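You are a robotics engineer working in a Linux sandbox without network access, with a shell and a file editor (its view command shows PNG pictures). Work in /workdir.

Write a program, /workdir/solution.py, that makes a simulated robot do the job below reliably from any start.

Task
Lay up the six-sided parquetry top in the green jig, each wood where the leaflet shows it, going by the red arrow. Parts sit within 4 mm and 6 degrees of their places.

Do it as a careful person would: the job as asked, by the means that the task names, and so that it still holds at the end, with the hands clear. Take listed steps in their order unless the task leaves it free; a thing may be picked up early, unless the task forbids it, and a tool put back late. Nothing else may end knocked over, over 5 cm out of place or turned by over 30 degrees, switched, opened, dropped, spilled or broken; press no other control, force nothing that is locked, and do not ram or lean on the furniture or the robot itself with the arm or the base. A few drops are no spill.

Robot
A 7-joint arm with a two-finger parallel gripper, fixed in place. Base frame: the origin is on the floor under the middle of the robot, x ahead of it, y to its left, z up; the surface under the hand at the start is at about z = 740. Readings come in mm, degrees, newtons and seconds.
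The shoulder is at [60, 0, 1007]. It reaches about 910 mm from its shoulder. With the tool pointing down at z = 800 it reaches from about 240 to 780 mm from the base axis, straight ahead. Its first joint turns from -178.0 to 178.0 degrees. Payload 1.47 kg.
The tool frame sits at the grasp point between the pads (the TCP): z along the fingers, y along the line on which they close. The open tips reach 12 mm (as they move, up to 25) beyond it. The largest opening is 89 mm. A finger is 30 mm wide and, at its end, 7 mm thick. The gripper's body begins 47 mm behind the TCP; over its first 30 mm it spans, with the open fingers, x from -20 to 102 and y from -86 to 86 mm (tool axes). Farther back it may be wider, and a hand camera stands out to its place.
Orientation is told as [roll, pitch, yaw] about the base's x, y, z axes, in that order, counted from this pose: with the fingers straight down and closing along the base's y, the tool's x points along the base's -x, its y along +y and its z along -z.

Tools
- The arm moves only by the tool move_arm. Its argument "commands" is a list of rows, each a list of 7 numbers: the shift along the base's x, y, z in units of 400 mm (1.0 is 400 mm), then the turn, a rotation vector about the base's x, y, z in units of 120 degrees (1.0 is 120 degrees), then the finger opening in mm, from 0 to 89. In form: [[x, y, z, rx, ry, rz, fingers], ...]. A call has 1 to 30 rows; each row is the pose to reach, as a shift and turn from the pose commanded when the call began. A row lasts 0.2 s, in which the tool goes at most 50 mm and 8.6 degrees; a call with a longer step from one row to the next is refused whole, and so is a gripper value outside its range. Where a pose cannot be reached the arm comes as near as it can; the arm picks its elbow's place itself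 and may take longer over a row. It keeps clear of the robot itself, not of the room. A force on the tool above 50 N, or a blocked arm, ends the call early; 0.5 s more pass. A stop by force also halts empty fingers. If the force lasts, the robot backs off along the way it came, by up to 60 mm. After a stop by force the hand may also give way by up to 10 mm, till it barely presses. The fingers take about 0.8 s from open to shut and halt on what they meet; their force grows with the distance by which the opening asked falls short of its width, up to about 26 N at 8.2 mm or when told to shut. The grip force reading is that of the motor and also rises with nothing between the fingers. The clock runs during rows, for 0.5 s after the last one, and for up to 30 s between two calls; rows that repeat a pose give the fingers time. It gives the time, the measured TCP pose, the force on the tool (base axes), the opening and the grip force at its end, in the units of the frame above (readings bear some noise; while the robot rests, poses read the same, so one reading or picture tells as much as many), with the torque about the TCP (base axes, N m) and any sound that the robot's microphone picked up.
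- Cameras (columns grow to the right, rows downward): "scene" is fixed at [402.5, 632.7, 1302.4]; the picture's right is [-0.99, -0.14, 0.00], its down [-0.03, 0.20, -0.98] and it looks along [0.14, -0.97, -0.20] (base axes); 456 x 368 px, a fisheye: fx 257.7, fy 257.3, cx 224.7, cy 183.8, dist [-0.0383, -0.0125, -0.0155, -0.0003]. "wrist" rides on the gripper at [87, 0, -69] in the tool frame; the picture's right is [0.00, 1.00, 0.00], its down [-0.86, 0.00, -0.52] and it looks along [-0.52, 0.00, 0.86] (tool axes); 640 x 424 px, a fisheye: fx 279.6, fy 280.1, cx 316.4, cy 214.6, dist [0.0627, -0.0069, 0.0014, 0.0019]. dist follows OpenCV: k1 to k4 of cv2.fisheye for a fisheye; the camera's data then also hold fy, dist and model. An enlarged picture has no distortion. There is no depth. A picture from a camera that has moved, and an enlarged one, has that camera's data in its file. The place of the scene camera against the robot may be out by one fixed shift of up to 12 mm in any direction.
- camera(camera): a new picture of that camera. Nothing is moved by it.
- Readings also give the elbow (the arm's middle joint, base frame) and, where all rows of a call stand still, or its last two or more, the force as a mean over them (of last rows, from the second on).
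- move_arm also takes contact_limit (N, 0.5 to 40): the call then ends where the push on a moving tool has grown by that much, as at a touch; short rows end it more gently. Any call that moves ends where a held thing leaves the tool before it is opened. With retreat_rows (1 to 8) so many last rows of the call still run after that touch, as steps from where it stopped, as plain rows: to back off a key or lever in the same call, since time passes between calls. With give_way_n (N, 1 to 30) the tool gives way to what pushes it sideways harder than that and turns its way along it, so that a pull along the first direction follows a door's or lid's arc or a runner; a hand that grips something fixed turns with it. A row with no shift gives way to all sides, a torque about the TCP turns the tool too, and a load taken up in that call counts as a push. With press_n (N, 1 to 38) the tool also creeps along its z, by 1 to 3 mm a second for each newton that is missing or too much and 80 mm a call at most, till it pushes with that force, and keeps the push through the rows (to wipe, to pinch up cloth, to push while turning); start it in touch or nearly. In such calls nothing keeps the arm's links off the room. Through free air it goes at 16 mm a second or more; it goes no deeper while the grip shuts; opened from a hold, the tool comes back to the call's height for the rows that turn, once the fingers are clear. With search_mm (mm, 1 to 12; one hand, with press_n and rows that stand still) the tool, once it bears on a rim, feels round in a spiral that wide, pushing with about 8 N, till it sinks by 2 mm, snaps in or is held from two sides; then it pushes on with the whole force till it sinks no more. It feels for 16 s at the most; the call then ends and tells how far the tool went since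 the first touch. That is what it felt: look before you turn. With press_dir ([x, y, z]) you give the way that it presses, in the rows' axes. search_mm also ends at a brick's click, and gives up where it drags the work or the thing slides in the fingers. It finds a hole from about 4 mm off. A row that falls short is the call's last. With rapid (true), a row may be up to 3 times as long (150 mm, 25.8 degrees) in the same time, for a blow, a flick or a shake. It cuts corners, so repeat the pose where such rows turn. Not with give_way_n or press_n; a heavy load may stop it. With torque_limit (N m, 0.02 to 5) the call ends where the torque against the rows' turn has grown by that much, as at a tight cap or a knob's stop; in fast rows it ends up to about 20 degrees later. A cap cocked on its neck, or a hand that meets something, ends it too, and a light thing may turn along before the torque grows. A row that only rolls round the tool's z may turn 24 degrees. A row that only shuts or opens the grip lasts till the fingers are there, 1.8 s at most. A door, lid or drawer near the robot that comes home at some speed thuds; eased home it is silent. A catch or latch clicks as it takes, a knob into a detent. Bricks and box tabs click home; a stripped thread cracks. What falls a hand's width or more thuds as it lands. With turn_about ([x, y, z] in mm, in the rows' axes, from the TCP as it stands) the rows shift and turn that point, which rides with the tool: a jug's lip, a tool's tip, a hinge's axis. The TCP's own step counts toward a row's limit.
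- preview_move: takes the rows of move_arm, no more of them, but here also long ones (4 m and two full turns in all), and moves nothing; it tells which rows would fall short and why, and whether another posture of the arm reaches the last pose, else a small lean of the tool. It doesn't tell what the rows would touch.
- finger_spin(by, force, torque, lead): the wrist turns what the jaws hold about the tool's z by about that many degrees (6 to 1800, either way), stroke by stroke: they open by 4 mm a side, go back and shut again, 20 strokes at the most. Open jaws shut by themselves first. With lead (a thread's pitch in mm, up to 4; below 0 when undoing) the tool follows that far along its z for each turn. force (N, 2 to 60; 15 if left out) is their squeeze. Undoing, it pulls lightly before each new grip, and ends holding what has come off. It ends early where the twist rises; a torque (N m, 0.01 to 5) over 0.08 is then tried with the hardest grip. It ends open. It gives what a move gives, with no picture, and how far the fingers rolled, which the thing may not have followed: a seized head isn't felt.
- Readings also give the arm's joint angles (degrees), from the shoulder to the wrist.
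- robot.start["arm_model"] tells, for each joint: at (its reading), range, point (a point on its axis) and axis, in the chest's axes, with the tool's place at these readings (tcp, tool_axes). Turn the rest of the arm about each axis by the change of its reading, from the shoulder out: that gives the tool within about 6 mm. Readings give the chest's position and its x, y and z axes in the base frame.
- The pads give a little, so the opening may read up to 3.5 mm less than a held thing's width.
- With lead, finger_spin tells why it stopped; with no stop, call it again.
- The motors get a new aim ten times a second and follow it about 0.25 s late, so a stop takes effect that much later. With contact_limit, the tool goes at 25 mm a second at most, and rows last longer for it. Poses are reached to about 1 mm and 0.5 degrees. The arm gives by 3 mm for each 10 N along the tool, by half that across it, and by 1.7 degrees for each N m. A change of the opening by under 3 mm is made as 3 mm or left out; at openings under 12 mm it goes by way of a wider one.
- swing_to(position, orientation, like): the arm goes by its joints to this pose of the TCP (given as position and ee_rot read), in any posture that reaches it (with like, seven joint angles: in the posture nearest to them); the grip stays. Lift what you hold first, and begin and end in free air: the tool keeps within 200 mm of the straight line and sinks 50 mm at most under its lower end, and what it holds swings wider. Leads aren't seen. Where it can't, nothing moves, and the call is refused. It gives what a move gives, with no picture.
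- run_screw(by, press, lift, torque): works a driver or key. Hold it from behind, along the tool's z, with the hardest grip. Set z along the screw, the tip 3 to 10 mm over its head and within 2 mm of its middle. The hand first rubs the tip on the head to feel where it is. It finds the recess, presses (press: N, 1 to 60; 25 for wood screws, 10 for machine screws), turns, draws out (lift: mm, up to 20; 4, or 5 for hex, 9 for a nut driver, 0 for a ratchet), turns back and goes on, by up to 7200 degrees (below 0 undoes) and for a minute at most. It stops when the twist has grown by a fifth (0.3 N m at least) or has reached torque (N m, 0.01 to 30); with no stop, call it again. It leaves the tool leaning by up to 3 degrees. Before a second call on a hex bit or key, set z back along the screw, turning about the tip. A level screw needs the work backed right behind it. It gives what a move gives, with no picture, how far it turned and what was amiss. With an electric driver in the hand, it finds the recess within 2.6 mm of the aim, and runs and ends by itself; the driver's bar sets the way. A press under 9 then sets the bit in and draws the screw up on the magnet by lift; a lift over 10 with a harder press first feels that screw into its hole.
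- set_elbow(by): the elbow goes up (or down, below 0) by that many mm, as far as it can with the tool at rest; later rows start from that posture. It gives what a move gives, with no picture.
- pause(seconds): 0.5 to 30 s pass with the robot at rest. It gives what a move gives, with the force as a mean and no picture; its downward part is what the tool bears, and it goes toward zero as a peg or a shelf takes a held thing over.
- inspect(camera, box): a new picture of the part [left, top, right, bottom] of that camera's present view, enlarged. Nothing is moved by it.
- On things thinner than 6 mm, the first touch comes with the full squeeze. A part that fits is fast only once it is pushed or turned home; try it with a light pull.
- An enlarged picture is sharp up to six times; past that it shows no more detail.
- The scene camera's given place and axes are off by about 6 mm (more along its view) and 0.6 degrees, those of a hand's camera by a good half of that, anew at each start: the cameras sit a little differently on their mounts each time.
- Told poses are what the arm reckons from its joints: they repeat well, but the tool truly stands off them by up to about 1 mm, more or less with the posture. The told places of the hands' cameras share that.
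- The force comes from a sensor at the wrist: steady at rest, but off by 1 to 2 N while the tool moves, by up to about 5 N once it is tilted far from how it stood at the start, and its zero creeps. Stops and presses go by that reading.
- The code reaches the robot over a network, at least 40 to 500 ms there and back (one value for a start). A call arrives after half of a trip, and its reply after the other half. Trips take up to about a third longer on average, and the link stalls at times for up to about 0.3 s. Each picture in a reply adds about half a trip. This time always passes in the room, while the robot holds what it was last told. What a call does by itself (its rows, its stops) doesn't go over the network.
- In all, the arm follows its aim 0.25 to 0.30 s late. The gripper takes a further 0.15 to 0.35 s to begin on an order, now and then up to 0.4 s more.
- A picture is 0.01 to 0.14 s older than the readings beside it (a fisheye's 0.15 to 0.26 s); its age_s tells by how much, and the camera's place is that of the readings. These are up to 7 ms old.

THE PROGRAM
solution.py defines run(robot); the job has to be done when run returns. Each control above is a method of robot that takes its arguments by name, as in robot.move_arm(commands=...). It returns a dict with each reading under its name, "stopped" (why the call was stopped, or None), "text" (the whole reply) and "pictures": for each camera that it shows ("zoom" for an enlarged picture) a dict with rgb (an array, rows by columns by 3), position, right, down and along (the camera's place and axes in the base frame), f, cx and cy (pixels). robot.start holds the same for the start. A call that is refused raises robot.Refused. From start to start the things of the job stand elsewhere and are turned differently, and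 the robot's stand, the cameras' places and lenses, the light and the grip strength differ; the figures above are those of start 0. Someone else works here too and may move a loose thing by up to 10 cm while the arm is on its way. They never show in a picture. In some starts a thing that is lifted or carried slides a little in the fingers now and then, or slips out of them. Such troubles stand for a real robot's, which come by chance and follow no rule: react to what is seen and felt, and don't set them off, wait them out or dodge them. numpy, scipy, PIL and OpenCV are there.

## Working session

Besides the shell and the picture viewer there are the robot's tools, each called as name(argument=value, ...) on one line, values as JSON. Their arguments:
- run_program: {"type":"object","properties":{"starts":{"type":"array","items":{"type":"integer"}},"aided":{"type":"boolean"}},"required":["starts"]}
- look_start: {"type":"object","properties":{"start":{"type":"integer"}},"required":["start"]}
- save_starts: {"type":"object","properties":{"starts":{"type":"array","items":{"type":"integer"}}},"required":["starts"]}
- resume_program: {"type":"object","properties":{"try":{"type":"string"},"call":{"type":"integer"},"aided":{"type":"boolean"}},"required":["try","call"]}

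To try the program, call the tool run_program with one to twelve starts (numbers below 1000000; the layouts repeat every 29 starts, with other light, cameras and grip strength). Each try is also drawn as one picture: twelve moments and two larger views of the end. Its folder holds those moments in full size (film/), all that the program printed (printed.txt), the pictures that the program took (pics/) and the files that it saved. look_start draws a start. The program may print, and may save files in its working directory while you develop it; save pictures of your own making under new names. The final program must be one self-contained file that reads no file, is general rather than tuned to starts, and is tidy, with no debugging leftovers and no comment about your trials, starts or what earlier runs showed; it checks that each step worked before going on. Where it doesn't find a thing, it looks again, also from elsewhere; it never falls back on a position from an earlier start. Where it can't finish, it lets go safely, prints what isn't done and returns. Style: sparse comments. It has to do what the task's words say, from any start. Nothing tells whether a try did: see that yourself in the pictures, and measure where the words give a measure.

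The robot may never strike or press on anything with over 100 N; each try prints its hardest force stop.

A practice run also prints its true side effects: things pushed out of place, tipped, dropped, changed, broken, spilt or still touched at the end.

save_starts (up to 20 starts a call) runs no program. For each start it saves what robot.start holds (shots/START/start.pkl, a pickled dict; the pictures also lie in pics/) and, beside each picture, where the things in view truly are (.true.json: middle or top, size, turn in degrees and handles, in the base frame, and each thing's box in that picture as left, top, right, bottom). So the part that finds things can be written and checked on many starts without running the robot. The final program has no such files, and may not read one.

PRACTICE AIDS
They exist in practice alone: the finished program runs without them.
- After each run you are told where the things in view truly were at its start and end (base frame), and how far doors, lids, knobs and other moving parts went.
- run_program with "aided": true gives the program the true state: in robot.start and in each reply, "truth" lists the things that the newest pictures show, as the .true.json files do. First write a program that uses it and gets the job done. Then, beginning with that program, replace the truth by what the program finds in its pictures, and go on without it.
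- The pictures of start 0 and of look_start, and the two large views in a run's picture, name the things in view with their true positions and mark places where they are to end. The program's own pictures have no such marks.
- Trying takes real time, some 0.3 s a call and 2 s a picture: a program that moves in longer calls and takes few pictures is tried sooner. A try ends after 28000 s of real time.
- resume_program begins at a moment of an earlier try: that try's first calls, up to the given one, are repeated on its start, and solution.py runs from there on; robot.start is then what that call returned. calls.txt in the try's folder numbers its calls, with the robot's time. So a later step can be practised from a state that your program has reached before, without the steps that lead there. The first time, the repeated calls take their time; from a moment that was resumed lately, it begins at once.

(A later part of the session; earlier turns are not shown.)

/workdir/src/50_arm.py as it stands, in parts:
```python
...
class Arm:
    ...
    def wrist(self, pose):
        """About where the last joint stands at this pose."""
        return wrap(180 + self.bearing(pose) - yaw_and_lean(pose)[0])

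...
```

View /tmp/b.png

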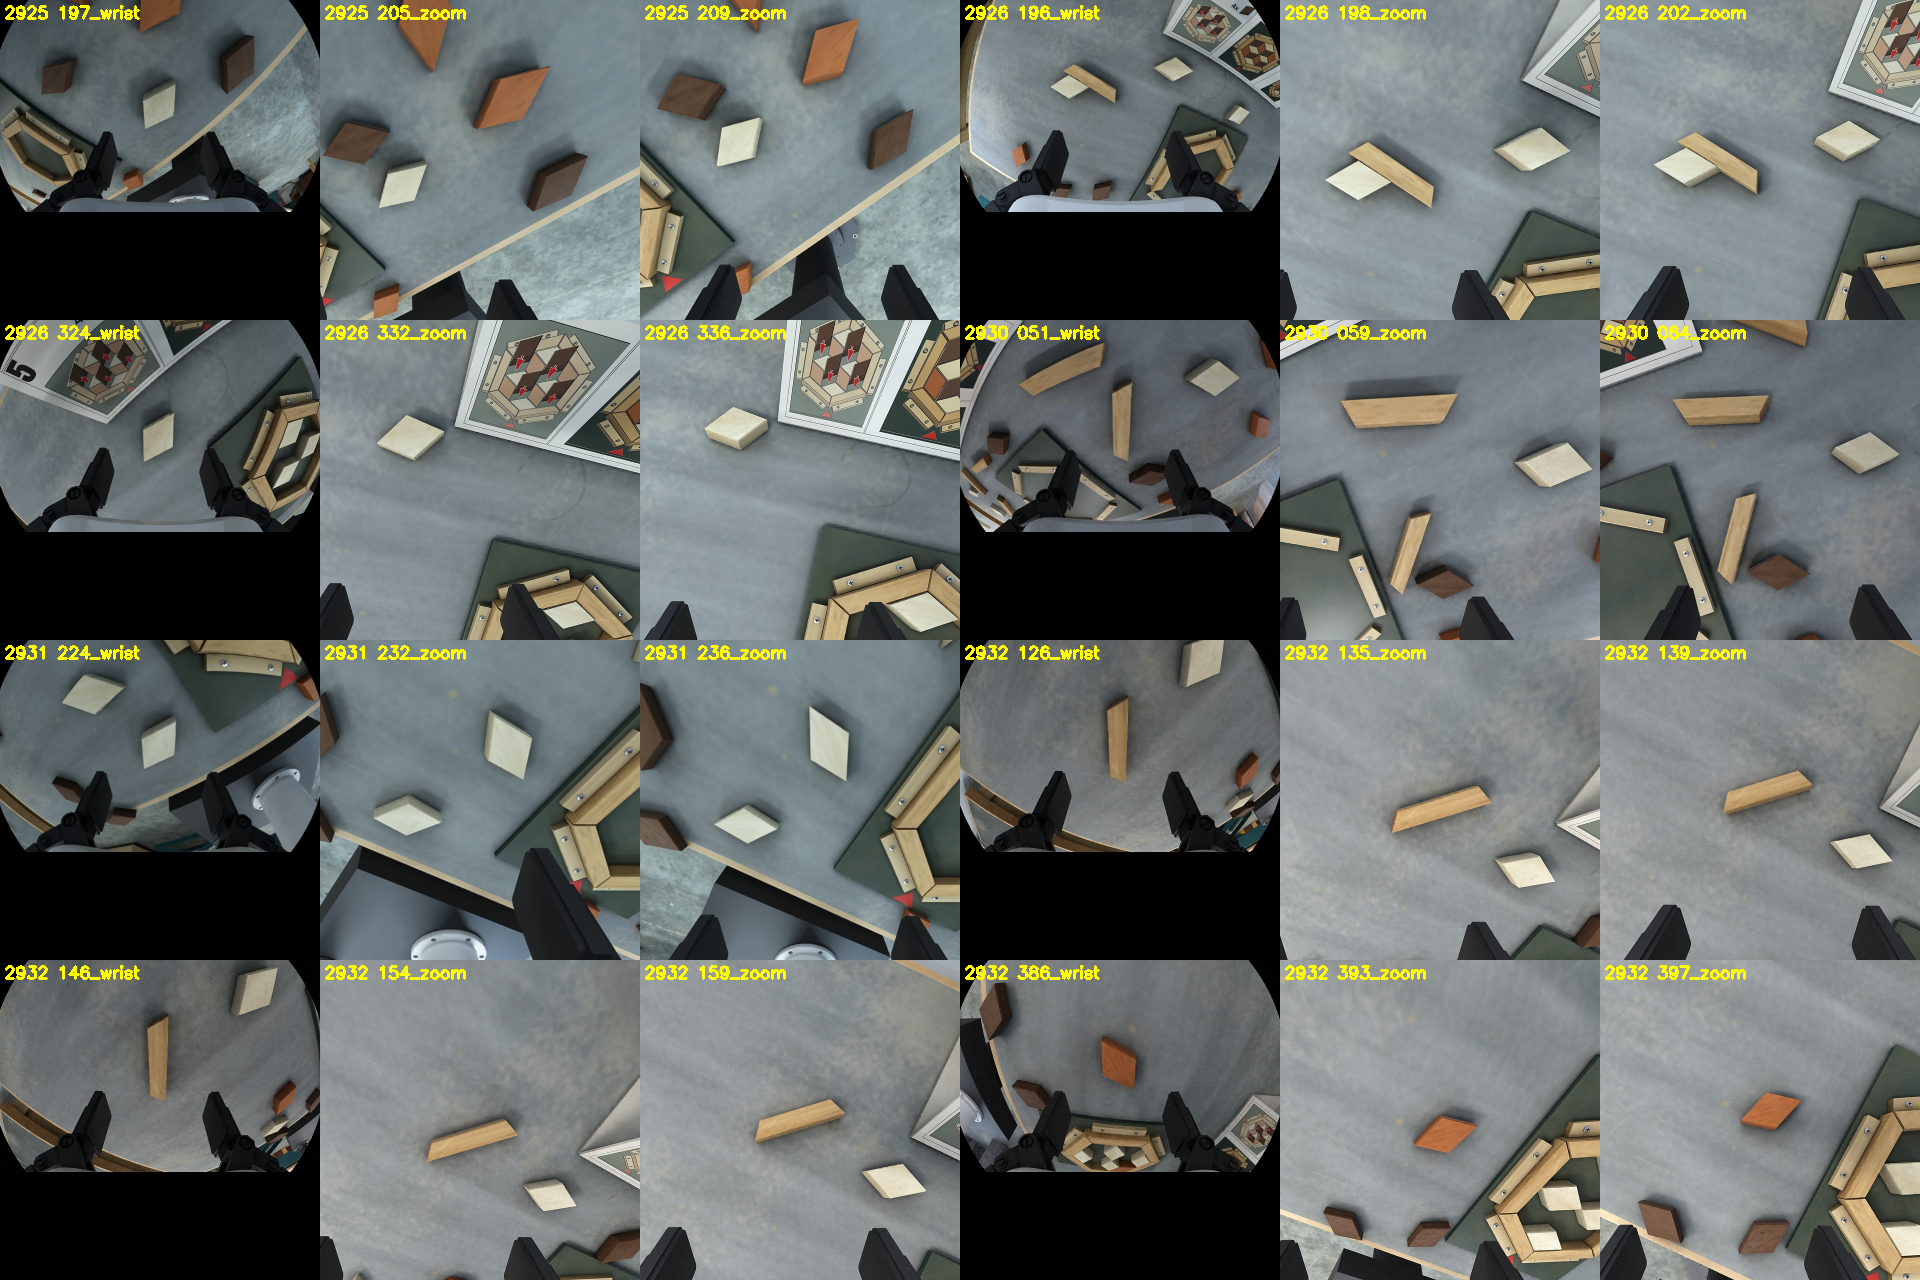

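View /tmp/c.png

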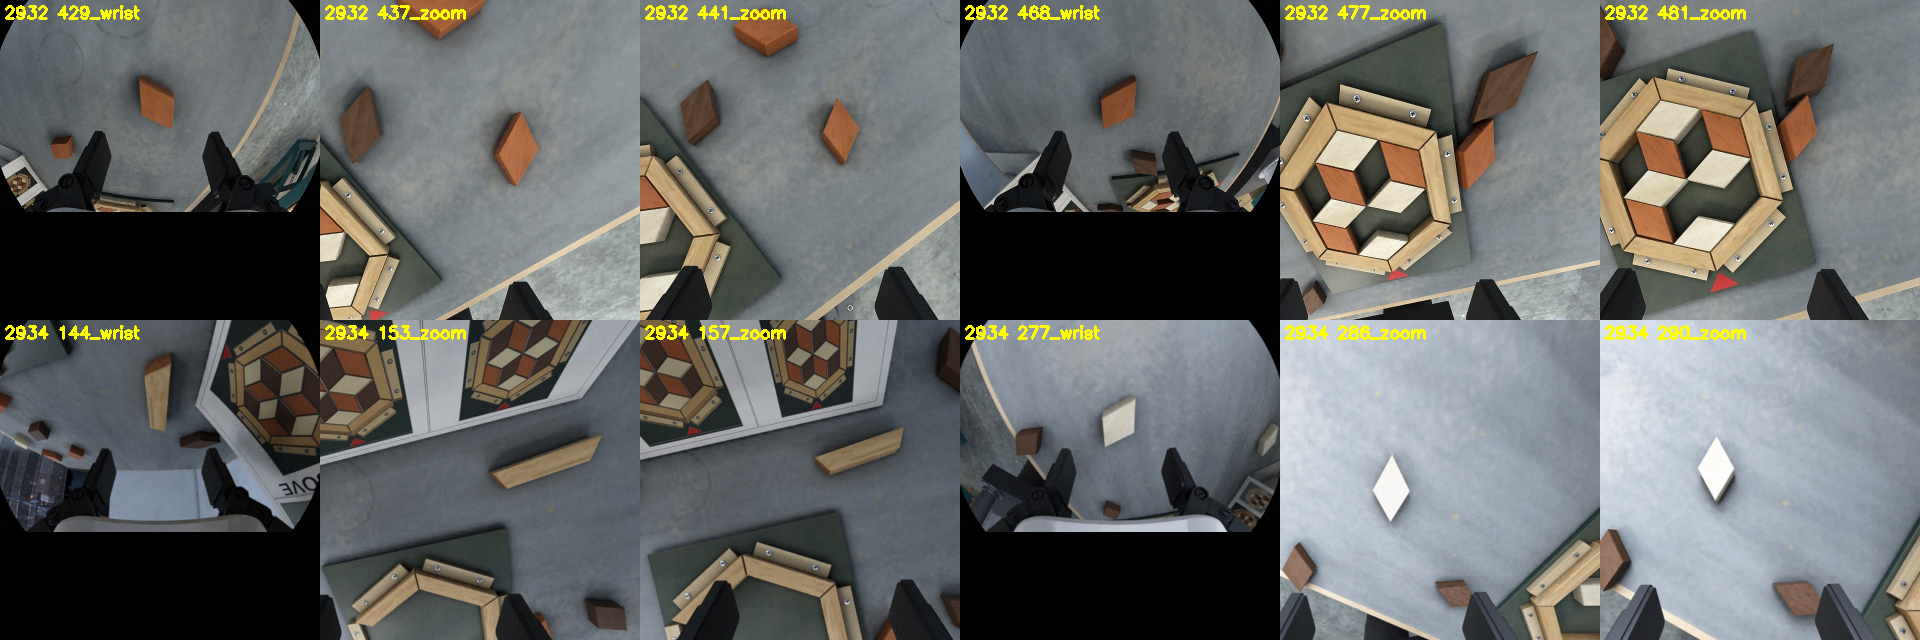

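```bash
cd /workdir && sed -n 150,235p runs/022_start2926/calls.txt | tr '\n' ';'; echo; ls runs/022_start2926/pics | tr '\n' ' ' | head -c 1200; python3 - <<'E'
import glob,cv2,numpy as np,re
ps=sorted(glob.glob('/workdir/runs/022_start2926/pics/*wrist.png'))
ps=[p for p in ps if 130<int(re.search(r'/(\d+)_\w+.png',p)[1])<235]
ims=[]
for p in ps:
    im=cv2.resize(cv2.imread(p),(480,318)); cv2.putText(im,p.split('/')[-1],(4,18),0,0.55,(0,255,255),2); ims.append(im)
while len(ims)%4: ims.append(np.zeros_like(ims[0]))
cv2.imwrite('/tmp/b.png',np.vstack([np.hstack(ims[i:i+4]) for i in range(0,len(ims),4)]))
E
```

```text
150 277.6 s move_arm;151 279.4 s move_arm;152 279.7 s inspect;153 283.9 s move_arm;154 284.3 s camera;155 287.5 s move_arm;156 289.5 s move_arm;157 297.0 s move_arm;158 298.1 s move_arm;159 299.6 s move_arm;160 302.0 s set_elbow;161 304.4 s move_arm;162 304.7 s camera;163 306.7 s move_arm;164 307.0 s inspect;165 309.0 s move_arm;166 309.3 s inspect;167 311.3 s move_arm;168 311.6 s inspect;169 322.0 s move_arm;170 322.3 s camera;171 327.3 s move_arm;172 329.4 s move_arm;173 331.0 s move_arm;174 332.4 s move_arm;175 334.8 s move_arm;176 336.0 s move_arm;177 338.5 s move_arm;178 341.1 s move_arm;179 342.2 s move_arm;180 343.6 s move_arm;181 346.4 s move_arm;182 346.8 s camera;183 350.2 s move_arm;184 350.5 s camera;185 353.2 s move_arm;186 355.3 s move_arm;187 356.9 s move_arm;188 358.4 s move_arm;189 360.8 s move_arm;190 362.0 s move_arm;191 362.3 s inspect;192 363.7 s camera;193 365.5 s move_arm;194 368.8 s move_arm;195 370.2 s move_arm;196 371.6 s move_arm;197 372.9 s move_arm;198 374.3 s move_arm;199 376.8 s move_arm;200 378.1 s move_arm;201 379.9 s move_arm;202 380.1 s inspect;203 384.3 s move_arm;204 384.6 s camera;205 386.9 s move_arm;206 388.9 s move_arm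;207 390.8 s move_arm;208 392.2 s move_arm;209 395.9 s move_arm;210 397.1 s move_arm;211 397.4 s inspect;212 398.8 s camera;213 400.6 s move_arm;214 403.9 s move_arm;215 405.5 s move_arm;216 406.7 s move_arm;217 408.1 s move_arm;218 410.7 s move_arm;219 411.9 s move_arm;220 413.8 s set_elbow;221 415.4 s move_arm;222 415.7 s inspect;223 418.7 s move_arm;224 419.0 s camera;225 421.2 s move_arm;226 423.3 s move_arm;227 425.2 s move_arm;228 426.8 s move_arm;229 429.1 s move_arm;230 430.4 s move_arm;231 430.6 s inspect;232 431.9 s camera;233 433.8 s move_arm;234 437.0 s move_arm;235 438.4 s move_arm;
000_scene.json 000_scene.png 000_wrist.json 000_wrist.png 002_wrist.json 002_wrist.png 009_zoom.json 009_zoom.png 011_zoom.json 011_zoom.png 014_zoom.json 014_zoom.png 016_zoom.json 016_zoom.png 019_zoom.json 019_zoom.png 022_zoom.json 022_zoom.png 024_zoom.json 024_zoom.png 027_zoom.json 027_zoom.png 029_wrist.json 029_wrist.png 031_zoom.json 031_zoom.png 034_wrist.json 034_wrist.png 038_wrist.json 038_wrist.png 040_wrist.json 040_wrist.png 043_wrist.json 043_wrist.png 045_wrist.json 045_wrist.png 048_wrist.json 048_wrist.png 057_zoom.json 057_zoom.png 058_wrist.json 058_wrist.png 071_zoom.json 071_zoom.png 073_wrist.json 073_wrist.png 082_zoom.json 082_zoom.png 083_wrist.json 083_wrist.png 095_zoom.json 095_zoom.png 098_wrist.json 098_wrist.png 106_zoom.json 106_zoom.png 107_wrist.json 107_wrist.png 119_zoom.json 119_zoom.png 122_wrist.json 122_wrist.png 130_zoom.json 130_zoom.png 131_wrist.json 131_wrist.png 142_zoom.json 142_zoom.png 148_wrist.json 148_wrist.png 162_wrist.json 162_wrist.png 164_wrist.json 164_wrist.png 172_zoom.json 172_zoom.png 173_wrist.json 173_wrist.png 184_zoom.json 184_zoom.png 187_wrist.json 187_wrist.png 196_wrist.json 196_wrist.png 198_zoom.json 198_zo
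```

View /tmp/b.png

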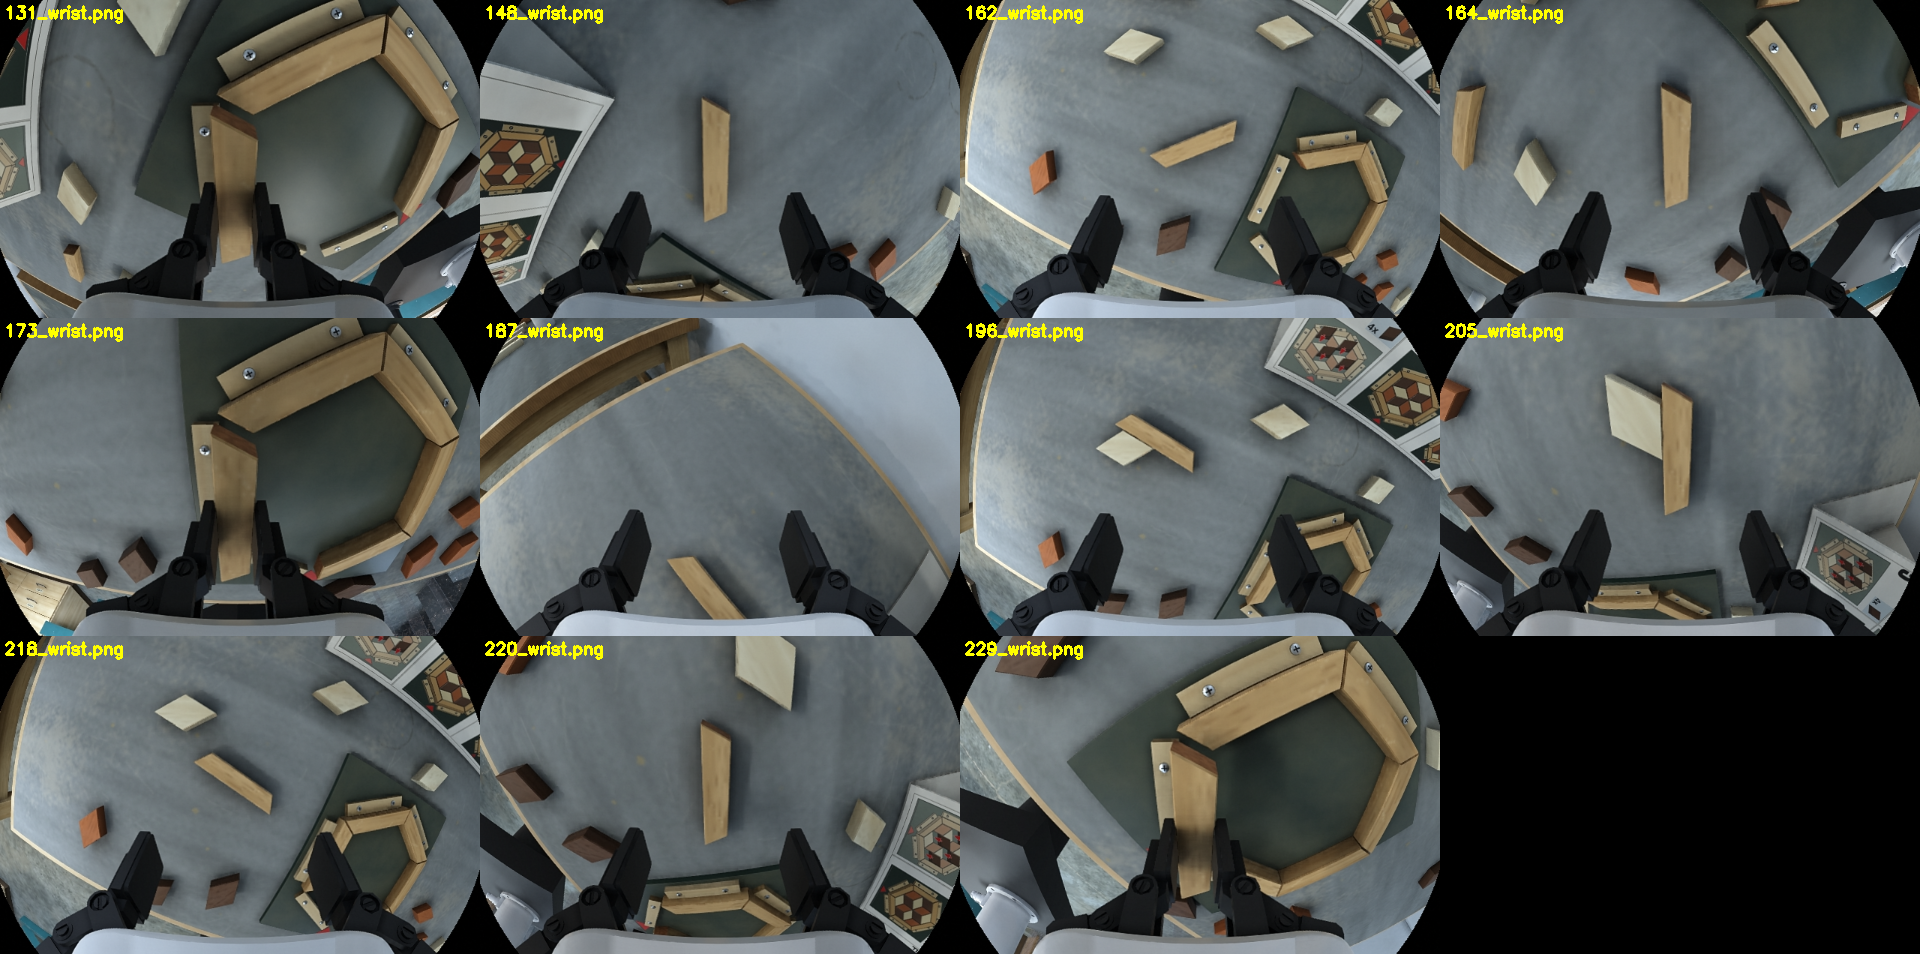

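run_program(starts=[2936,2937,2938,2939,2940,2941,2942,2943,2944,2945,2946,2947])

```text
start 2936: the program ran to its end; ended at 948 s after 586 calls; force stops 0; side effects: none; picture: runs/023_start2936/film.png
truly, at the start (base frame, mm): mitred border strip middle [489.0, 531.0, 750.0], turned -24.0 degrees; mitred border strip middle [276.0, 571.0, 750.0], turned -138.0 degrees; mitred border strip middle [134.0, 704.0, 750.0], turned -121.0 degrees; mitred border strip middle [768.0, 8.0, 750.0], turned -33.0 degrees; mitred border strip middle [602.0, 415.0, 750.0], turned -29.0 degrees; mitred border strip middle [752.0, 235.0, 750.0], turned -155.0 degrees; maple lozenge middle [49.0, 566.0, 750.0], turned 5.0 degrees; maple lozenge middle [348.0, 496.0, 750.0], turned -170.0 degrees; maple lozenge middle [488.0, 6.0, 750.0], turned -1.0 degrees; maple lozenge middle [205.0, 659.0, 750.0], turned -167.0 degrees; cherry lozenge middle [629.0, 163.0, 750.0], turned -157.0 degrees; cherry lozenge middle [666.0, -39.0, 750.0], turned -25.0 degrees; cherry lozenge middle [577.0, 59.0, 750.0], turned -42.0 degrees; cherry lozenge middle [407.0, 762.0, 750.0], turned 58.0 degrees; walnut lozenge middle [209.0, 411.0, 750.0], turned -28.0 degrees; walnut lozenge middle [613.0, 289.0, 750.0], turned 126.0 degrees
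truly, at the end (base frame, mm): mitred border strip middle [470.0, 273.0, 759.0], turned 45.0 degrees; mitred border strip middle [429.0, 422.0, 759.0], turned 165.0 degrees; mitred border strip middle [343.0, 399.0, 759.0], turned -135.0 degrees; mitred border strip middle [493.0, 359.0, 759.0], turned 105.0 degrees; mitred border strip middle [383.0, 250.0, 759.0], turned -15.0 degrees; mitred border strip middle [320.0, 313.0, 759.0], turned -75.0 degrees; maple lozenge middle [379.0, 363.0, 759.0], turned -45.0 degrees; maple lozenge middle [455.0, 384.0, 759.0], turned 135.0 degrees; maple lozenge middle [434.0, 308.0, 759.0], turned -45.0 degrees; maple lozenge middle [358.0, 288.0, 759.0], turned 135.0 degrees; cherry lozenge middle [417.0, 374.0, 759.0], turned -105.0 degrees; cherry lozenge middle [396.0, 299.0, 759.0], turned 75.0 degrees; cherry lozenge middle [471.0, 318.0, 759.0], turned 75.0 degrees; cherry lozenge middle [341.0, 354.0, 759.0], turned 75.0 degrees; walnut lozenge middle [389.0, 401.0, 759.0], turned 15.0 degrees; walnut lozenge middle [368.0, 326.0, 759.0], turned 15.0 degrees

start 2937: the program ran to its end; ended at 952 s after 588 calls; force stops 0; side effects: none; picture: runs/023_start2937/film.png
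truly, at the start (base frame, mm): mitred border strip middle [339.0, 528.0, 750.0], turned -31.0 degrees; mitred border strip middle [418.0, 569.0, 750.0], turned -5.0 degrees; mitred border strip middle [54.0, 695.0, 750.0], turned 120.0 degrees; mitred border strip middle [747.0, 22.0, 750.0], turned 67.0 degrees; mitred border strip middle [662.0, 386.0, 750.0], turned -64.0 degrees; mitred border strip middle [620.0, 68.0, 750.0], turned -34.0 degrees; maple lozenge middle [157.0, 542.0, 750.0], turned -120.0 degrees; maple lozenge middle [523.0, 457.0, 750.0], turned -64.0 degrees; maple lozenge middle [564.0, -70.0, 750.0], turned -93.0 degrees; maple lozenge middle [240.0, 693.0, 750.0], turned -112.0 degrees; cherry lozenge middle [821.0, 170.0, 750.0], turned 33.0 degrees; cherry lozenge middle [690.0, 213.0, 750.0], turned -52.0 degrees; cherry lozenge middle [568.0, 244.0, 750.0], turned 135.0 degrees; cherry lozenge middle [255.0, 486.0, 750.0], turned -87.0 degrees; walnut lozenge middle [149.0, 323.0, 750.0], turned 11.0 degrees; walnut lozenge middle [764.0, 286.0, 750.0], turned -69.0 degrees
truly, at the end (base frame, mm): mitred border strip middle [430.0, 422.0, 759.0], turned 165.0 degrees; mitred border strip middle [470.0, 273.0, 759.0], turned 45.0 degrees; mitred border strip middle [320.0, 313.0, 759.0], turned -75.0 degrees; mitred border strip middle [493.0, 359.0, 759.0], turned 105.0 degrees; mitred border strip middle [344.0, 399.0, 759.0], turned -135.0 degrees; mitred border strip middle [383.0, 250.0, 759.0], turned -15.0 degrees; maple lozenge middle [379.0, 364.0, 759.0], turned -45.0 degrees; maple lozenge middle [359.0, 288.0, 759.0], turned -45.0 degrees; maple lozenge middle [434.0, 308.0, 759.0], turned -45.0 degrees; maple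 lozenge middle [454.0, 384.0, 759.0], turned 135.0 degrees; cherry lozenge middle [341.0, 353.0, 759.0], turned 75.0 degrees; cherry lozenge middle [397.0, 298.0, 759.0], turned -104.0 degrees; cherry lozenge middle [417.0, 373.0, 759.0], turned -105.0 degrees; cherry lozenge middle [472.0, 319.0, 759.0], turned -105.0 degrees; walnut lozenge middle [424.0, 271.0, 759.0], turned 16.0 degrees; walnut lozenge middle [369.0, 326.0, 759.0], turned 16.0 degrees

start 2938: the program ran to its end; ended at 793 s after 466 calls; force stops 0; side effects: none; picture: runs/023_start2938/film.png
truly, at the start (base frame, mm): mitred border strip middle [569.0, 147.0, 750.0], turned -96.0 degrees; mitred border strip middle [644.0, 110.0, 750.0], turned -98.0 degrees; mitred border strip middle [698.0, 145.0, 750.0], turned -88.0 degrees; mitred border strip middle [512.0, -413.0, 750.0], turned -92.0 degrees; mitred border strip middle [675.0, -148.0, 750.0], turned 126.0 degrees; mitred border strip middle [644.0, -306.0, 750.0], turned -22.0 degrees; maple lozenge middle [473.0, 324.0, 750.0], turned 178.0 degrees; maple lozenge middle [494.0, 127.0, 750.0], turned 121.0 degrees; maple lozenge middle [527.0, -253.0, 750.0], turned -162.0 degrees; maple lozenge middle [644.0, 248.0, 750.0], turned 7.0 degrees; cherry lozenge middle [596.0, -434.0, 750.0], turned 113.0 degrees; cherry lozenge middle [324.0, -510.0, 750.0], turned 143.0 degrees; cherry lozenge middle [332.0, -287.0, 750.0], turned 49.0 degrees; cherry lozenge middle [587.0, 391.0, 750.0], turned -139.0 degrees; walnut lozenge middle [368.0, 109.0, 750.0], turned -133.0 degrees; walnut lozenge middle [295.0, -130.0, 750.0], turned -108.0 degrees
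truly, at the end (base frame, mm): mitred border strip middle [552.0, -5.0, 759.0], turned 120.0 degrees; mitred border strip middle [476.0, 40.0, 759.0], turned 180.0 degrees; mitred border strip middle [552.0, -95.0, 759.0], turned 60.0 degrees; mitred border strip middle [398.0, -94.0, 759.0], turned -60.0 degrees; mitred border strip middle [398.0, -5.0, 759.0], turned -120.0 degrees; mitred border strip middle [475.0, -139.0, 759.0], turned 0.0 degrees; maple lozenge middle [475.0, -10.0, 759.0], turned -90.0 degrees; maple lozenge middle [476.0, -89.0, 759.0], turned 90.0 degrees; maple lozenge middle [543.0, -50.0, 759.0], turned -90.0 degrees; maple lozenge middle [407.0, -49.0, 759.0], turned 90.0 degrees; cherry lozenge middle [442.0, 9.0, 759.0], turned -150.0 degrees; cherry lozenge middle [442.0, -69.0, 759.0], turned -150.0 degrees; cherry lozenge middle [509.0, -109.0, 759.0], turned -150.0 degrees; cherry lozenge middle [509.0, -30.0, 759.0], turned -150.0 degrees; walnut lozenge middle [509.0, -68.0, 759.0], turned 150.0 degrees; walnut lozenge middle [443.0, -109.0, 759.0], turned 150.0 degrees

start 2939: the program ran to its end; ended at 843 s after 549 calls; force stops 0; side effects: none; picture: runs/023_start2939/film.png
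truly, at the start (base frame, mm): mitred border strip middle [626.0, -156.0, 750.0], turned -58.0 degrees; mitred border strip middle [572.0, 87.0, 750.0], turned 94.0 degrees; mitred border strip middle [608.0, 198.0, 750.0], turned 16.0 degrees; mitred border strip middle [556.0, -417.0, 750.0], turned 45.0 degrees; mitred border strip middle [602.0, -285.0, 750.0], turned 115.0 degrees; mitred border strip middle [319.0, -567.0, 750.0], turned -179.0 degrees; maple lozenge middle [330.0, 99.0, 750.0], turned 142.0 degrees; maple lozenge middle [616.0, 289.0, 750.0], turned -38.0 degrees; maple lozenge middle [336.0, -437.0, 750.0], turned -28.0 degrees; maple lozenge middle [476.0, 349.0, 750.0], turned -93.0 degrees; cherry lozenge middle [511.0, -526.0, 750.0], turned 108.0 degrees; cherry lozenge middle [249.0, -256.0, 750.0], turned -72.0 degrees; cherry lozenge middle [428.0, -430.0, 750.0], turned -74.0 degrees; cherry lozenge middle [481.0, 71.0, 750.0], turned 166.0 degrees; walnut lozenge middle [273.0, 217.0, 750.0], turned -12.0 degrees; walnut lozenge middle [498.0, -290.0, 750.0], turned -161.0 degrees
truly, at the end (base frame, mm): mitred border strip middle [502.0, -145.0, 759.0], turned 60.0 degrees; mitred border strip middle [348.0, -144.0, 759.0], turned -60.0 degrees; mitred border strip middle [425.0, -189.0, 759.0], turned 0.0 degrees; mitred border strip middle [348.0, -55.0, 759.0], turned -120.0 degrees; mitred border strip middle [425.0, -10.0, 759.0], turned -180.0 degrees; mitred border strip middle [503.0, -55.0, 759.0], turned 120.0 degrees; maple lozenge middle [426.0, -139.0, 759.0], turned 90.0 degrees; maple lozenge middle [357.0, -100.0, 759.0], turned -90.0 degrees; maple lozenge middle [425.0, -61.0, 759.0], turned -90.0 degrees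; maple lozenge middle [493.0, -99.0, 759.0], turned 90.0 degrees; cherry lozenge middle [391.0, -41.0, 759.0], turned -149.0 degrees; cherry lozenge middle [392.0, -119.0, 759.0], turned 30.0 degrees; cherry lozenge middle [459.0, -158.0, 759.0], turned 30.0 degrees; cherry lozenge middle [459.0, -80.0, 759.0], turned -150.0 degrees; walnut lozenge middle [392.0, -157.0, 759.0], turned -30.0 degrees; walnut lozenge middle [459.0, -41.0, 759.0], turned 150.0 degrees

start 2940: the program ran to its end; ended at 717 s after 482 calls; force stops 0; side effects: none; picture: runs/023_start2940/film.png
truly, at the start (base frame, mm): mitred border strip middle [513.0, 230.0, 750.0], turned 68.0 degrees; mitred border strip middle [614.0, 122.0, 750.0], turned 113.0 degrees; mitred border strip middle [592.0, 439.0, 750.0], turned -150.0 degrees; mitred border strip middle [593.0, -190.0, 750.0], turned -140.0 degrees; mitred border strip middle [662.0, -267.0, 750.0], turned 1.0 degrees; mitred border strip middle [515.0, -328.0, 750.0], turned 23.0 degrees; maple lozenge middle [408.0, 316.0, 750.0], turned -98.0 degrees; maple lozenge middle [465.0, 439.0, 750.0], turned -167.0 degrees; maple lozenge middle [472.0, -200.0, 750.0], turned 155.0 degrees; maple lozenge middle [612.0, 269.0, 750.0], turned 35.0 degrees; cherry lozenge middle [268.0, -211.0, 750.0], turned 19.0 degrees; cherry lozenge middle [367.0, -310.0, 750.0], turned 37.0 degrees; cherry lozenge middle [362.0, -428.0, 750.0], turned 178.0 degrees; cherry lozenge middle [413.0, 154.0, 750.0], turned -144.0 degrees; walnut lozenge middle [270.0, 152.0, 750.0], turned 46.0 degrees; walnut lozenge middle [546.0, -440.0, 750.0], turned -31.0 degrees
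truly, at the end (base frame, mm): mitred border strip middle [348.0, -44.0, 759.0], turned -60.0 degrees; mitred border strip middle [425.0, 90.0, 759.0], turned -180.0 degrees; mitred border strip middle [348.0, 45.0, 759.0], turned -120.0 degrees; mitred border strip middle [502.0, 45.0, 759.0], turned 120.0 degrees; mitred border strip middle [503.0, -44.0, 759.0], turned 60.0 degrees; mitred border strip middle [425.0, -89.0, 759.0], turned 0.0 degrees; maple lozenge middle [426.0, 40.0, 759.0], turned 89.0 degrees; maple lozenge middle [493.0, 1.0, 759.0], turned 90.0 degrees; maple lozenge middle [426.0, -38.0, 759.0], turned 90.0 degrees; maple lozenge middle [358.0, 0.0, 759.0], turned 90.0 degrees; cherry lozenge middle [459.0, -58.0, 759.0], turned 30.0 degrees; cherry lozenge middle [391.0, -20.0, 759.0], turned 30.0 degrees; cherry lozenge middle [392.0, 59.0, 759.0], turned -150.0 degrees; cherry lozenge middle [459.0, 20.0, 759.0], turned -150.0 degrees; walnut lozenge middle [459.0, -19.0, 759.0], turned -30.0 degrees; walnut lozenge middle [392.0, 20.0, 759.0], turned -31.0 degrees

start 2941: the program ran to its end; ended at 761 s after 460 calls; force stops 0; side effects: none; picture: runs/023_start2941/film.png
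truly, at the start (base frame, mm): mitred border strip middle [671.0, 430.0, 750.0], turned -114.0 degrees; mitred border strip middle [638.0, 193.0, 750.0], turned 123.0 degrees; mitred border strip middle [407.0, 522.0, 750.0], turned -160.0 degrees; mitred border strip middle [747.0, -305.0, 750.0], turned -154.0 degrees; mitred border strip middle [606.0, -246.0, 750.0], turned -6.0 degrees; mitred border strip middle [657.0, -98.0, 750.0], turned -110.0 degrees; maple lozenge middle [446.0, 311.0, 750.0], turned -160.0 degrees; maple lozenge middle [332.0, 264.0, 750.0], turned -151.0 degrees; maple lozenge middle [352.0, -382.0, 750.0], turned 91.0 degrees; maple lozenge middle [292.0, 155.0, 750.0], turned -44.0 degrees; cherry lozenge middle [545.0, -363.0, 750.0], turned 36.0 degrees; cherry lozenge middle [344.0, -171.0, 750.0], turned 66.0 degrees; cherry lozenge middle [450.0, -317.0, 750.0], turned -95.0 degrees; cherry lozenge middle [562.0, 398.0, 750.0], turned -76.0 degrees; walnut lozenge middle [618.0, 300.0, 750.0], turned -173.0 degrees; walnut lozenge middle [503.0, -152.0, 750.0], turned 71.0 degrees
truly, at the end (base frame, mm): mitred border strip middle [552.0, 6.0, 759.0], turned 60.0 degrees; mitred border strip middle [475.0, 140.0, 759.0], turned -180.0 degrees; mitred border strip middle [398.0, 95.0, 759.0], turned -120.0 degrees; mitred border strip middle [475.0, -39.0, 759.0], turned 0.0 degrees; mitred border strip middle [398.0, 5.0, 759.0], turned -60.0 degrees; mitred border strip middle [552.0, 95.0, 759.0], turned 120.0 degrees; maple lozenge middle [407.0, 51.0, 759.0], turned -90.0 degrees; maple lozenge middle [475.0, 89.0, 759.0], turned 90.0 degrees; maple lozenge middle [543.0, 51.0, 759.0], turned 90.0 degrees; maple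 lozenge middle [475.0, 11.0, 759.0], turned -90.0 degrees; cherry lozenge middle [441.0, 31.0, 759.0], turned -150.0 degrees; cherry lozenge middle [508.0, -9.0, 759.0], turned -150.0 degrees; cherry lozenge middle [508.0, 69.0, 759.0], turned 29.0 degrees; cherry lozenge middle [441.0, 110.0, 759.0], turned -150.0 degrees; walnut lozenge middle [441.0, 70.0, 759.0], turned 150.0 degrees; walnut lozenge middle [508.0, 109.0, 759.0], turned 150.0 degrees

start 2942: the program ran to its end; ended at 714 s after 484 calls; force stops 0; side effects: none; picture: runs/023_start2942/film.png
truly, at the start (base frame, mm): mitred border strip middle [80.0, 458.0, 750.0], turned 38.0 degrees; mitred border strip middle [424.0, 574.0, 750.0], turned 151.0 degrees; mitred border strip middle [259.0, 659.0, 750.0], turned -43.0 degrees; mitred border strip middle [613.0, 414.0, 750.0], turned 147.0 degrees; mitred border strip middle [572.0, 111.0, 750.0], turned 105.0 degrees; mitred border strip middle [681.0, 324.0, 750.0], turned -147.0 degrees; maple lozenge middle [-116.0, 674.0, 750.0], turned -104.0 degrees; maple lozenge middle [66.0, 669.0, 750.0], turned -132.0 degrees; maple lozenge middle [486.0, 54.0, 750.0], turned 65.0 degrees; maple lozenge middle [206.0, 595.0, 750.0], turned 172.0 degrees; cherry lozenge middle [527.0, 342.0, 750.0], turned -38.0 degrees; cherry lozenge middle [308.0, 177.0, 750.0], turned -87.0 degrees; cherry lozenge middle [435.0, 138.0, 750.0], turned 85.0 degrees; cherry lozenge middle [168.0, 810.0, 750.0], turned 47.0 degrees; walnut lozenge middle [216.0, 272.0, 750.0], turned -96.0 degrees; walnut lozenge middle [405.0, 340.0, 750.0], turned 61.0 degrees
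truly, at the end (base frame, mm): mitred border strip middle [277.0, 356.0, 759.0], turned -15.0 degrees; mitred border strip middle [364.0, 379.0, 759.0], turned 45.0 degrees; mitred border strip middle [238.0, 505.0, 759.0], turned -135.0 degrees; mitred border strip middle [214.0, 419.0, 759.0], turned -75.0 degrees; mitred border strip middle [324.0, 528.0, 759.0], turned 165.0 degrees; mitred border strip middle [387.0, 465.0, 759.0], turned 105.0 degrees; maple lozenge middle [253.0, 394.0, 759.0], turned -45.0 degrees; maple lozenge middle [349.0, 489.0, 759.0], turned -45.0 degrees; maple lozenge middle [328.0, 415.0, 759.0], turned 135.0 degrees; maple lozenge middle [273.0, 470.0, 759.0], turned 135.0 degrees; cherry lozenge middle [291.0, 404.0, 759.0], turned -105.0 degrees; cherry lozenge middle [366.0, 425.0, 759.0], turned -105.0 degrees; cherry lozenge middle [311.0, 480.0, 759.0], turned 75.0 degrees; cherry lozenge middle [236.0, 459.0, 759.0], turned 74.0 degrees; walnut lozenge middle [339.0, 452.0, 759.0], turned -165.0 degrees; walnut lozenge middle [283.0, 508.0, 759.0], turned 15.0 degrees

start 2943: the program ran to its end; ended at 661 s after 433 calls; force stops 0; side effects: none; picture: runs/023_start2943/film.png
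truly, at the start (base frame, mm): mitred border strip middle [471.0, 234.0, 750.0], turned 73.0 degrees; mitred border strip middle [584.0, 281.0, 750.0], turned 41.0 degrees; mitred border strip middle [511.0, 514.0, 750.0], turned -10.0 degrees; mitred border strip middle [604.0, -232.0, 750.0], turned 32.0 degrees; mitred border strip middle [571.0, -98.0, 750.0], turned 177.0 degrees; mitred border strip middle [545.0, -427.0, 750.0], turned 97.0 degrees; maple lozenge middle [477.0, 353.0, 750.0], turned -57.0 degrees; maple lozenge middle [596.0, 417.0, 750.0], turned -135.0 degrees; maple lozenge middle [357.0, -203.0, 750.0], turned -178.0 degrees; maple lozenge middle [333.0, 350.0, 750.0], turned -7.0 degrees; cherry lozenge middle [450.0, -263.0, 750.0], turned -92.0 degrees; cherry lozenge middle [263.0, -190.0, 750.0], turned 106.0 degrees; cherry lozenge middle [286.0, -360.0, 750.0], turned -75.0 degrees; cherry lozenge middle [369.0, 263.0, 750.0], turned 71.0 degrees; walnut lozenge middle [274.0, 221.0, 750.0], turned 41.0 degrees; walnut lozenge middle [460.0, -144.0, 750.0], turned -83.0 degrees
truly, at the end (base frame, mm): mitred border strip middle [348.0, 5.0, 759.0], turned -60.0 degrees; mitred border strip middle [503.0, 6.0, 759.0], turned 60.0 degrees; mitred border strip middle [348.0, 95.0, 759.0], turned -120.0 degrees; mitred border strip middle [425.0, -39.0, 759.0], turned 0.0 degrees; mitred border strip middle [503.0, 95.0, 759.0], turned 120.0 degrees; mitred border strip middle [425.0, 140.0, 759.0], turned -180.0 degrees; maple lozenge middle [357.0, 51.0, 759.0], turned -90.0 degrees; maple lozenge middle [493.0, 50.0, 759.0], turned -90.0 degrees; maple lozenge middle [425.0, 11.0, 759.0], turned -90.0 degrees; maple lozenge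 middle [425.0, 90.0, 759.0], turned -90.0 degrees; cherry lozenge middle [391.0, 109.0, 759.0], turned 30.0 degrees; cherry lozenge middle [458.0, 70.0, 759.0], turned -150.0 degrees; cherry lozenge middle [459.0, -9.0, 759.0], turned 30.0 degrees; cherry lozenge middle [391.0, 31.0, 759.0], turned 30.0 degrees; walnut lozenge middle [392.0, -9.0, 759.0], turned -30.0 degrees; walnut lozenge middle [460.0, 31.0, 759.0], turned -30.0 degrees

start 2944: the program ran to its end; ended at 877 s after 546 calls; force stops 0; side effects: none; picture: runs/023_start2944/film.png
truly, at the start (base frame, mm): mitred border strip middle [750.0, 247.0, 750.0], turned 66.0 degrees; mitred border strip middle [453.0, 169.0, 750.0], turned 81.0 degrees; mitred border strip middle [674.0, 352.0, 750.0], turned 109.0 degrees; mitred border strip middle [592.0, -250.0, 750.0], turned -94.0 degrees; mitred border strip middle [684.0, -195.0, 750.0], turned -80.0 degrees; mitred border strip middle [494.0, -545.0, 750.0], turned -119.0 degrees; maple lozenge middle [631.0, 246.0, 750.0], turned 163.0 degrees; maple lozenge middle [368.0, 366.0, 750.0], turned -150.0 degrees; maple lozenge middle [322.0, -400.0, 750.0], turned 148.0 degrees; maple lozenge middle [542.0, 388.0, 750.0], turned 53.0 degrees; cherry lozenge middle [606.0, -437.0, 750.0], turned 163.0 degrees; cherry lozenge middle [318.0, -231.0, 750.0], turned -101.0 degrees; cherry lozenge middle [518.0, -242.0, 750.0], turned -43.0 degrees; cherry lozenge middle [643.0, -2.0, 750.0], turned 62.0 degrees; walnut lozenge middle [362.0, 133.0, 750.0], turned 68.0 degrees; walnut lozenge middle [414.0, -313.0, 750.0], turned -9.0 degrees
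truly, at the end (base frame, mm): mitred border strip middle [398.0, -4.0, 759.0], turned -120.0 degrees; mitred border strip middle [398.0, -95.0, 759.0], turned -60.0 degrees; mitred border strip middle [553.0, -5.0, 759.0], turned 120.0 degrees; mitred border strip middle [476.0, -139.0, 759.0], turned 0.0 degrees; mitred border strip middle [552.0, -94.0, 759.0], turned 60.0 degrees; mitred border strip middle [476.0, 40.0, 759.0], turned -180.0 degrees; maple lozenge middle [407.0, -50.0, 759.0], turned -91.0 degrees; maple lozenge middle [475.0, -10.0, 759.0], turned -90.0 degrees; maple lozenge middle [476.0, -89.0, 759.0], turned 91.0 degrees; maple lozenge middle [543.0, -50.0, 759.0], turned 91.0 degrees; cherry lozenge middle [441.0, 9.0, 759.0], turned -150.0 degrees; cherry lozenge middle [510.0, -109.0, 759.0], turned 30.0 degrees; cherry lozenge middle [509.0, -30.0, 759.0], turned 30.0 degrees; cherry lozenge middle [442.0, -69.0, 759.0], turned 29.0 degrees; walnut lozenge middle [509.0, -68.0, 759.0], turned -29.0 degrees; walnut lozenge middle [442.0, -30.0, 759.0], turned -31.0 degrees

start 2945: the program ran to its end; ended at 944 s after 473 calls; force stops 0; side effects: none; picture: runs/023_start2945/film.png
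truly, at the start (base frame, mm): mitred border strip middle [599.0, 339.0, 750.0], turned -122.0 degrees; mitred border strip middle [703.0, 442.0, 750.0], turned -116.0 degrees; mitred border strip middle [576.0, 536.0, 750.0], turned -42.0 degrees; mitred border strip middle [545.0, -102.0, 750.0], turned -81.0 degrees; mitred border strip middle [657.0, 87.0, 750.0], turned -85.0 degrees; mitred border strip middle [678.0, -362.0, 750.0], turned -36.0 degrees; maple lozenge middle [417.0, 386.0, 750.0], turned 160.0 degrees; maple lozenge middle [333.0, 262.0, 750.0], turned -118.0 degrees; maple lozenge middle [603.0, -257.0, 750.0], turned -162.0 degrees; maple lozenge middle [525.0, 439.0, 750.0], turned -6.0 degrees; cherry lozenge middle [437.0, -147.0, 750.0], turned -147.0 degrees; cherry lozenge middle [282.0, 143.0, 750.0], turned 22.0 degrees; cherry lozenge middle [410.0, -268.0, 750.0], turned 73.0 degrees; cherry lozenge middle [422.0, 499.0, 750.0], turned -64.0 degrees; walnut lozenge middle [271.0, 395.0, 750.0], turned 42.0 degrees; walnut lozenge middle [328.0, -101.0, 750.0], turned 121.0 degrees
truly, at the end (base frame, mm): mitred border strip middle [552.0, 145.0, 759.0], turned 120.0 degrees; mitred border strip middle [398.0, 145.0, 759.0], turned -120.0 degrees; mitred border strip middle [552.0, 55.0, 759.0], turned 60.0 degrees; mitred border strip middle [397.0, 56.0, 759.0], turned -60.0 degrees; mitred border strip middle [475.0, 190.0, 759.0], turned -180.0 degrees; mitred border strip middle [476.0, 11.0, 759.0], turned 0.0 degrees; maple lozenge middle [474.0, 140.0, 759.0], turned 91.0 degrees; maple lozenge middle [475.0, 61.0, 759.0], turned 91.0 degrees; maple lozenge middle [406.0, 100.0, 759.0], turned -90.0 degrees; maple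 lozenge middle [543.0, 100.0, 759.0], turned 91.0 degrees; cherry lozenge middle [509.0, 119.0, 759.0], turned -149.0 degrees; cherry lozenge middle [509.0, 42.0, 759.0], turned 30.0 degrees; cherry lozenge middle [441.0, 81.0, 759.0], turned -150.0 degrees; cherry lozenge middle [441.0, 159.0, 759.0], turned -150.0 degrees; walnut lozenge middle [441.0, 42.0, 759.0], turned -30.0 degrees; walnut lozenge middle [509.0, 81.0, 759.0], turned 151.0 degrees

start 2946: the program ran to its end; ended at 792 s after 509 calls; force stops 0; side effects: none; picture: runs/023_start2946/film.png
truly, at the start (base frame, mm): mitred border strip middle [580.0, 283.0, 750.0], turned 94.0 degrees; mitred border strip middle [399.0, 526.0, 750.0], turned 91.0 degrees; mitred border strip middle [707.0, 398.0, 750.0], turned 128.0 degrees; mitred border strip middle [705.0, -285.0, 750.0], turned -150.0 degrees; mitred border strip middle [656.0, -63.0, 750.0], turned 35.0 degrees; mitred border strip middle [546.0, -387.0, 750.0], turned 126.0 degrees; maple lozenge middle [595.0, 575.0, 750.0], turned 13.0 degrees; maple lozenge middle [508.0, 327.0, 750.0], turned -73.0 degrees; maple lozenge middle [418.0, -88.0, 750.0], turned 99.0 degrees; maple lozenge middle [670.0, 213.0, 750.0], turned -109.0 degrees; cherry lozenge middle [397.0, -191.0, 750.0], turned 19.0 degrees; cherry lozenge middle [325.0, -58.0, 750.0], turned 151.0 degrees; cherry lozenge middle [439.0, -357.0, 750.0], turned -44.0 degrees; cherry lozenge middle [347.0, 266.0, 750.0], turned -97.0 degrees; walnut lozenge middle [325.0, 388.0, 750.0], turned 150.0 degrees; walnut lozenge middle [523.0, -52.0, 750.0], turned 149.0 degrees
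truly, at the end (base frame, mm): mitred border strip middle [398.0, 55.0, 759.0], turned -60.0 degrees; mitred border strip middle [553.0, 56.0, 759.0], turned 60.0 degrees; mitred border strip middle [397.0, 145.0, 759.0], turned -120.0 degrees; mitred border strip middle [475.0, 190.0, 759.0], turned -180.0 degrees; mitred border strip middle [475.0, 11.0, 759.0], turned 0.0 degrees; mitred border strip middle [552.0, 145.0, 759.0], turned 120.0 degrees; maple lozenge middle [407.0, 100.0, 759.0], turned -90.0 degrees; maple lozenge middle [475.0, 140.0, 759.0], turned -91.0 degrees; maple lozenge middle [476.0, 62.0, 759.0], turned 90.0 degrees; maple lozenge middle [543.0, 100.0, 759.0], turned -90.0 degrees; cherry lozenge middle [509.0, 120.0, 759.0], turned 30.0 degrees; cherry lozenge middle [509.0, 42.0, 759.0], turned -150.0 degrees; cherry lozenge middle [441.0, 159.0, 759.0], turned 30.0 degrees; cherry lozenge middle [442.0, 80.0, 759.0], turned -150.0 degrees; walnut lozenge middle [510.0, 81.0, 759.0], turned -30.0 degrees; walnut lozenge middle [441.0, 42.0, 759.0], turned 150.0 degrees

start 2947: the program ran to its end; ended at 1026 s after 624 calls; force stops 0; side effects: none; picture: runs/023_start2947/film.png
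truly, at the start (base frame, mm): mitred border strip middle [627.0, 441.0, 750.0], turned -34.0 degrees; mitred border strip middle [321.0, 621.0, 750.0], turned 28.0 degrees; mitred border strip middle [92.0, 682.0, 750.0], turned 5.0 degrees; mitred border strip middle [800.0, 199.0, 750.0], turned -149.0 degrees; mitred border strip middle [667.0, 305.0, 750.0], turned 153.0 degrees; mitred border strip middle [767.0, 361.0, 750.0], turned -162.0 degrees; maple lozenge middle [178.0, 525.0, 750.0], turned -49.0 degrees; maple lozenge middle [313.0, 792.0, 750.0], turned -104.0 degrees; maple lozenge middle [594.0, 30.0, 750.0], turned 39.0 degrees; maple lozenge middle [170.0, 812.0, 750.0], turned 13.0 degrees; cherry lozenge middle [677.0, 97.0, 750.0], turned -105.0 degrees; cherry lozenge middle [422.0, 165.0, 750.0], turned 130.0 degrees; cherry lozenge middle [501.0, 97.0, 750.0], turned -159.0 degrees; cherry lozenge middle [219.0, 742.0, 750.0], turned -127.0 degrees; walnut lozenge middle [338.0, 232.0, 750.0], turned -15.0 degrees; walnut lozenge middle [628.0, 210.0, 750.0], turned -70.0 degrees
truly, at the end (base frame, mm): mitred border strip middle [344.0, 470.0, 759.0], turned -135.0 degrees; mitred border strip middle [384.0, 320.0, 759.0], turned -15.0 degrees; mitred border strip middle [493.0, 430.0, 759.0], turned 105.0 degrees; mitred border strip middle [431.0, 493.0, 759.0], turned 165.0 degrees; mitred border strip middle [470.0, 343.0, 759.0], turned -135.0 degrees; mitred border strip middle [320.0, 384.0, 759.0], turned -75.0 degrees; maple lozenge middle [379.0, 434.0, 759.0], turned -44.0 degrees; maple lozenge middle [359.0, 359.0, 759.0], turned -45.0 degrees; maple lozenge middle [435.0, 379.0, 759.0], turned 135.0 degrees; maple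 lozenge middle [455.0, 455.0, 759.0], turned -45.0 degrees; cherry lozenge middle [418.0, 445.0, 759.0], turned -105.0 degrees; cherry lozenge middle [472.0, 390.0, 759.0], turned -105.0 degrees; cherry lozenge middle [397.0, 369.0, 759.0], turned -105.0 degrees; cherry lozenge middle [341.0, 424.0, 759.0], turned -104.0 degrees; walnut lozenge middle [424.0, 341.0, 759.0], turned 15.0 degrees; walnut lozenge middle [389.0, 473.0, 759.0], turned 15.0 degrees
```

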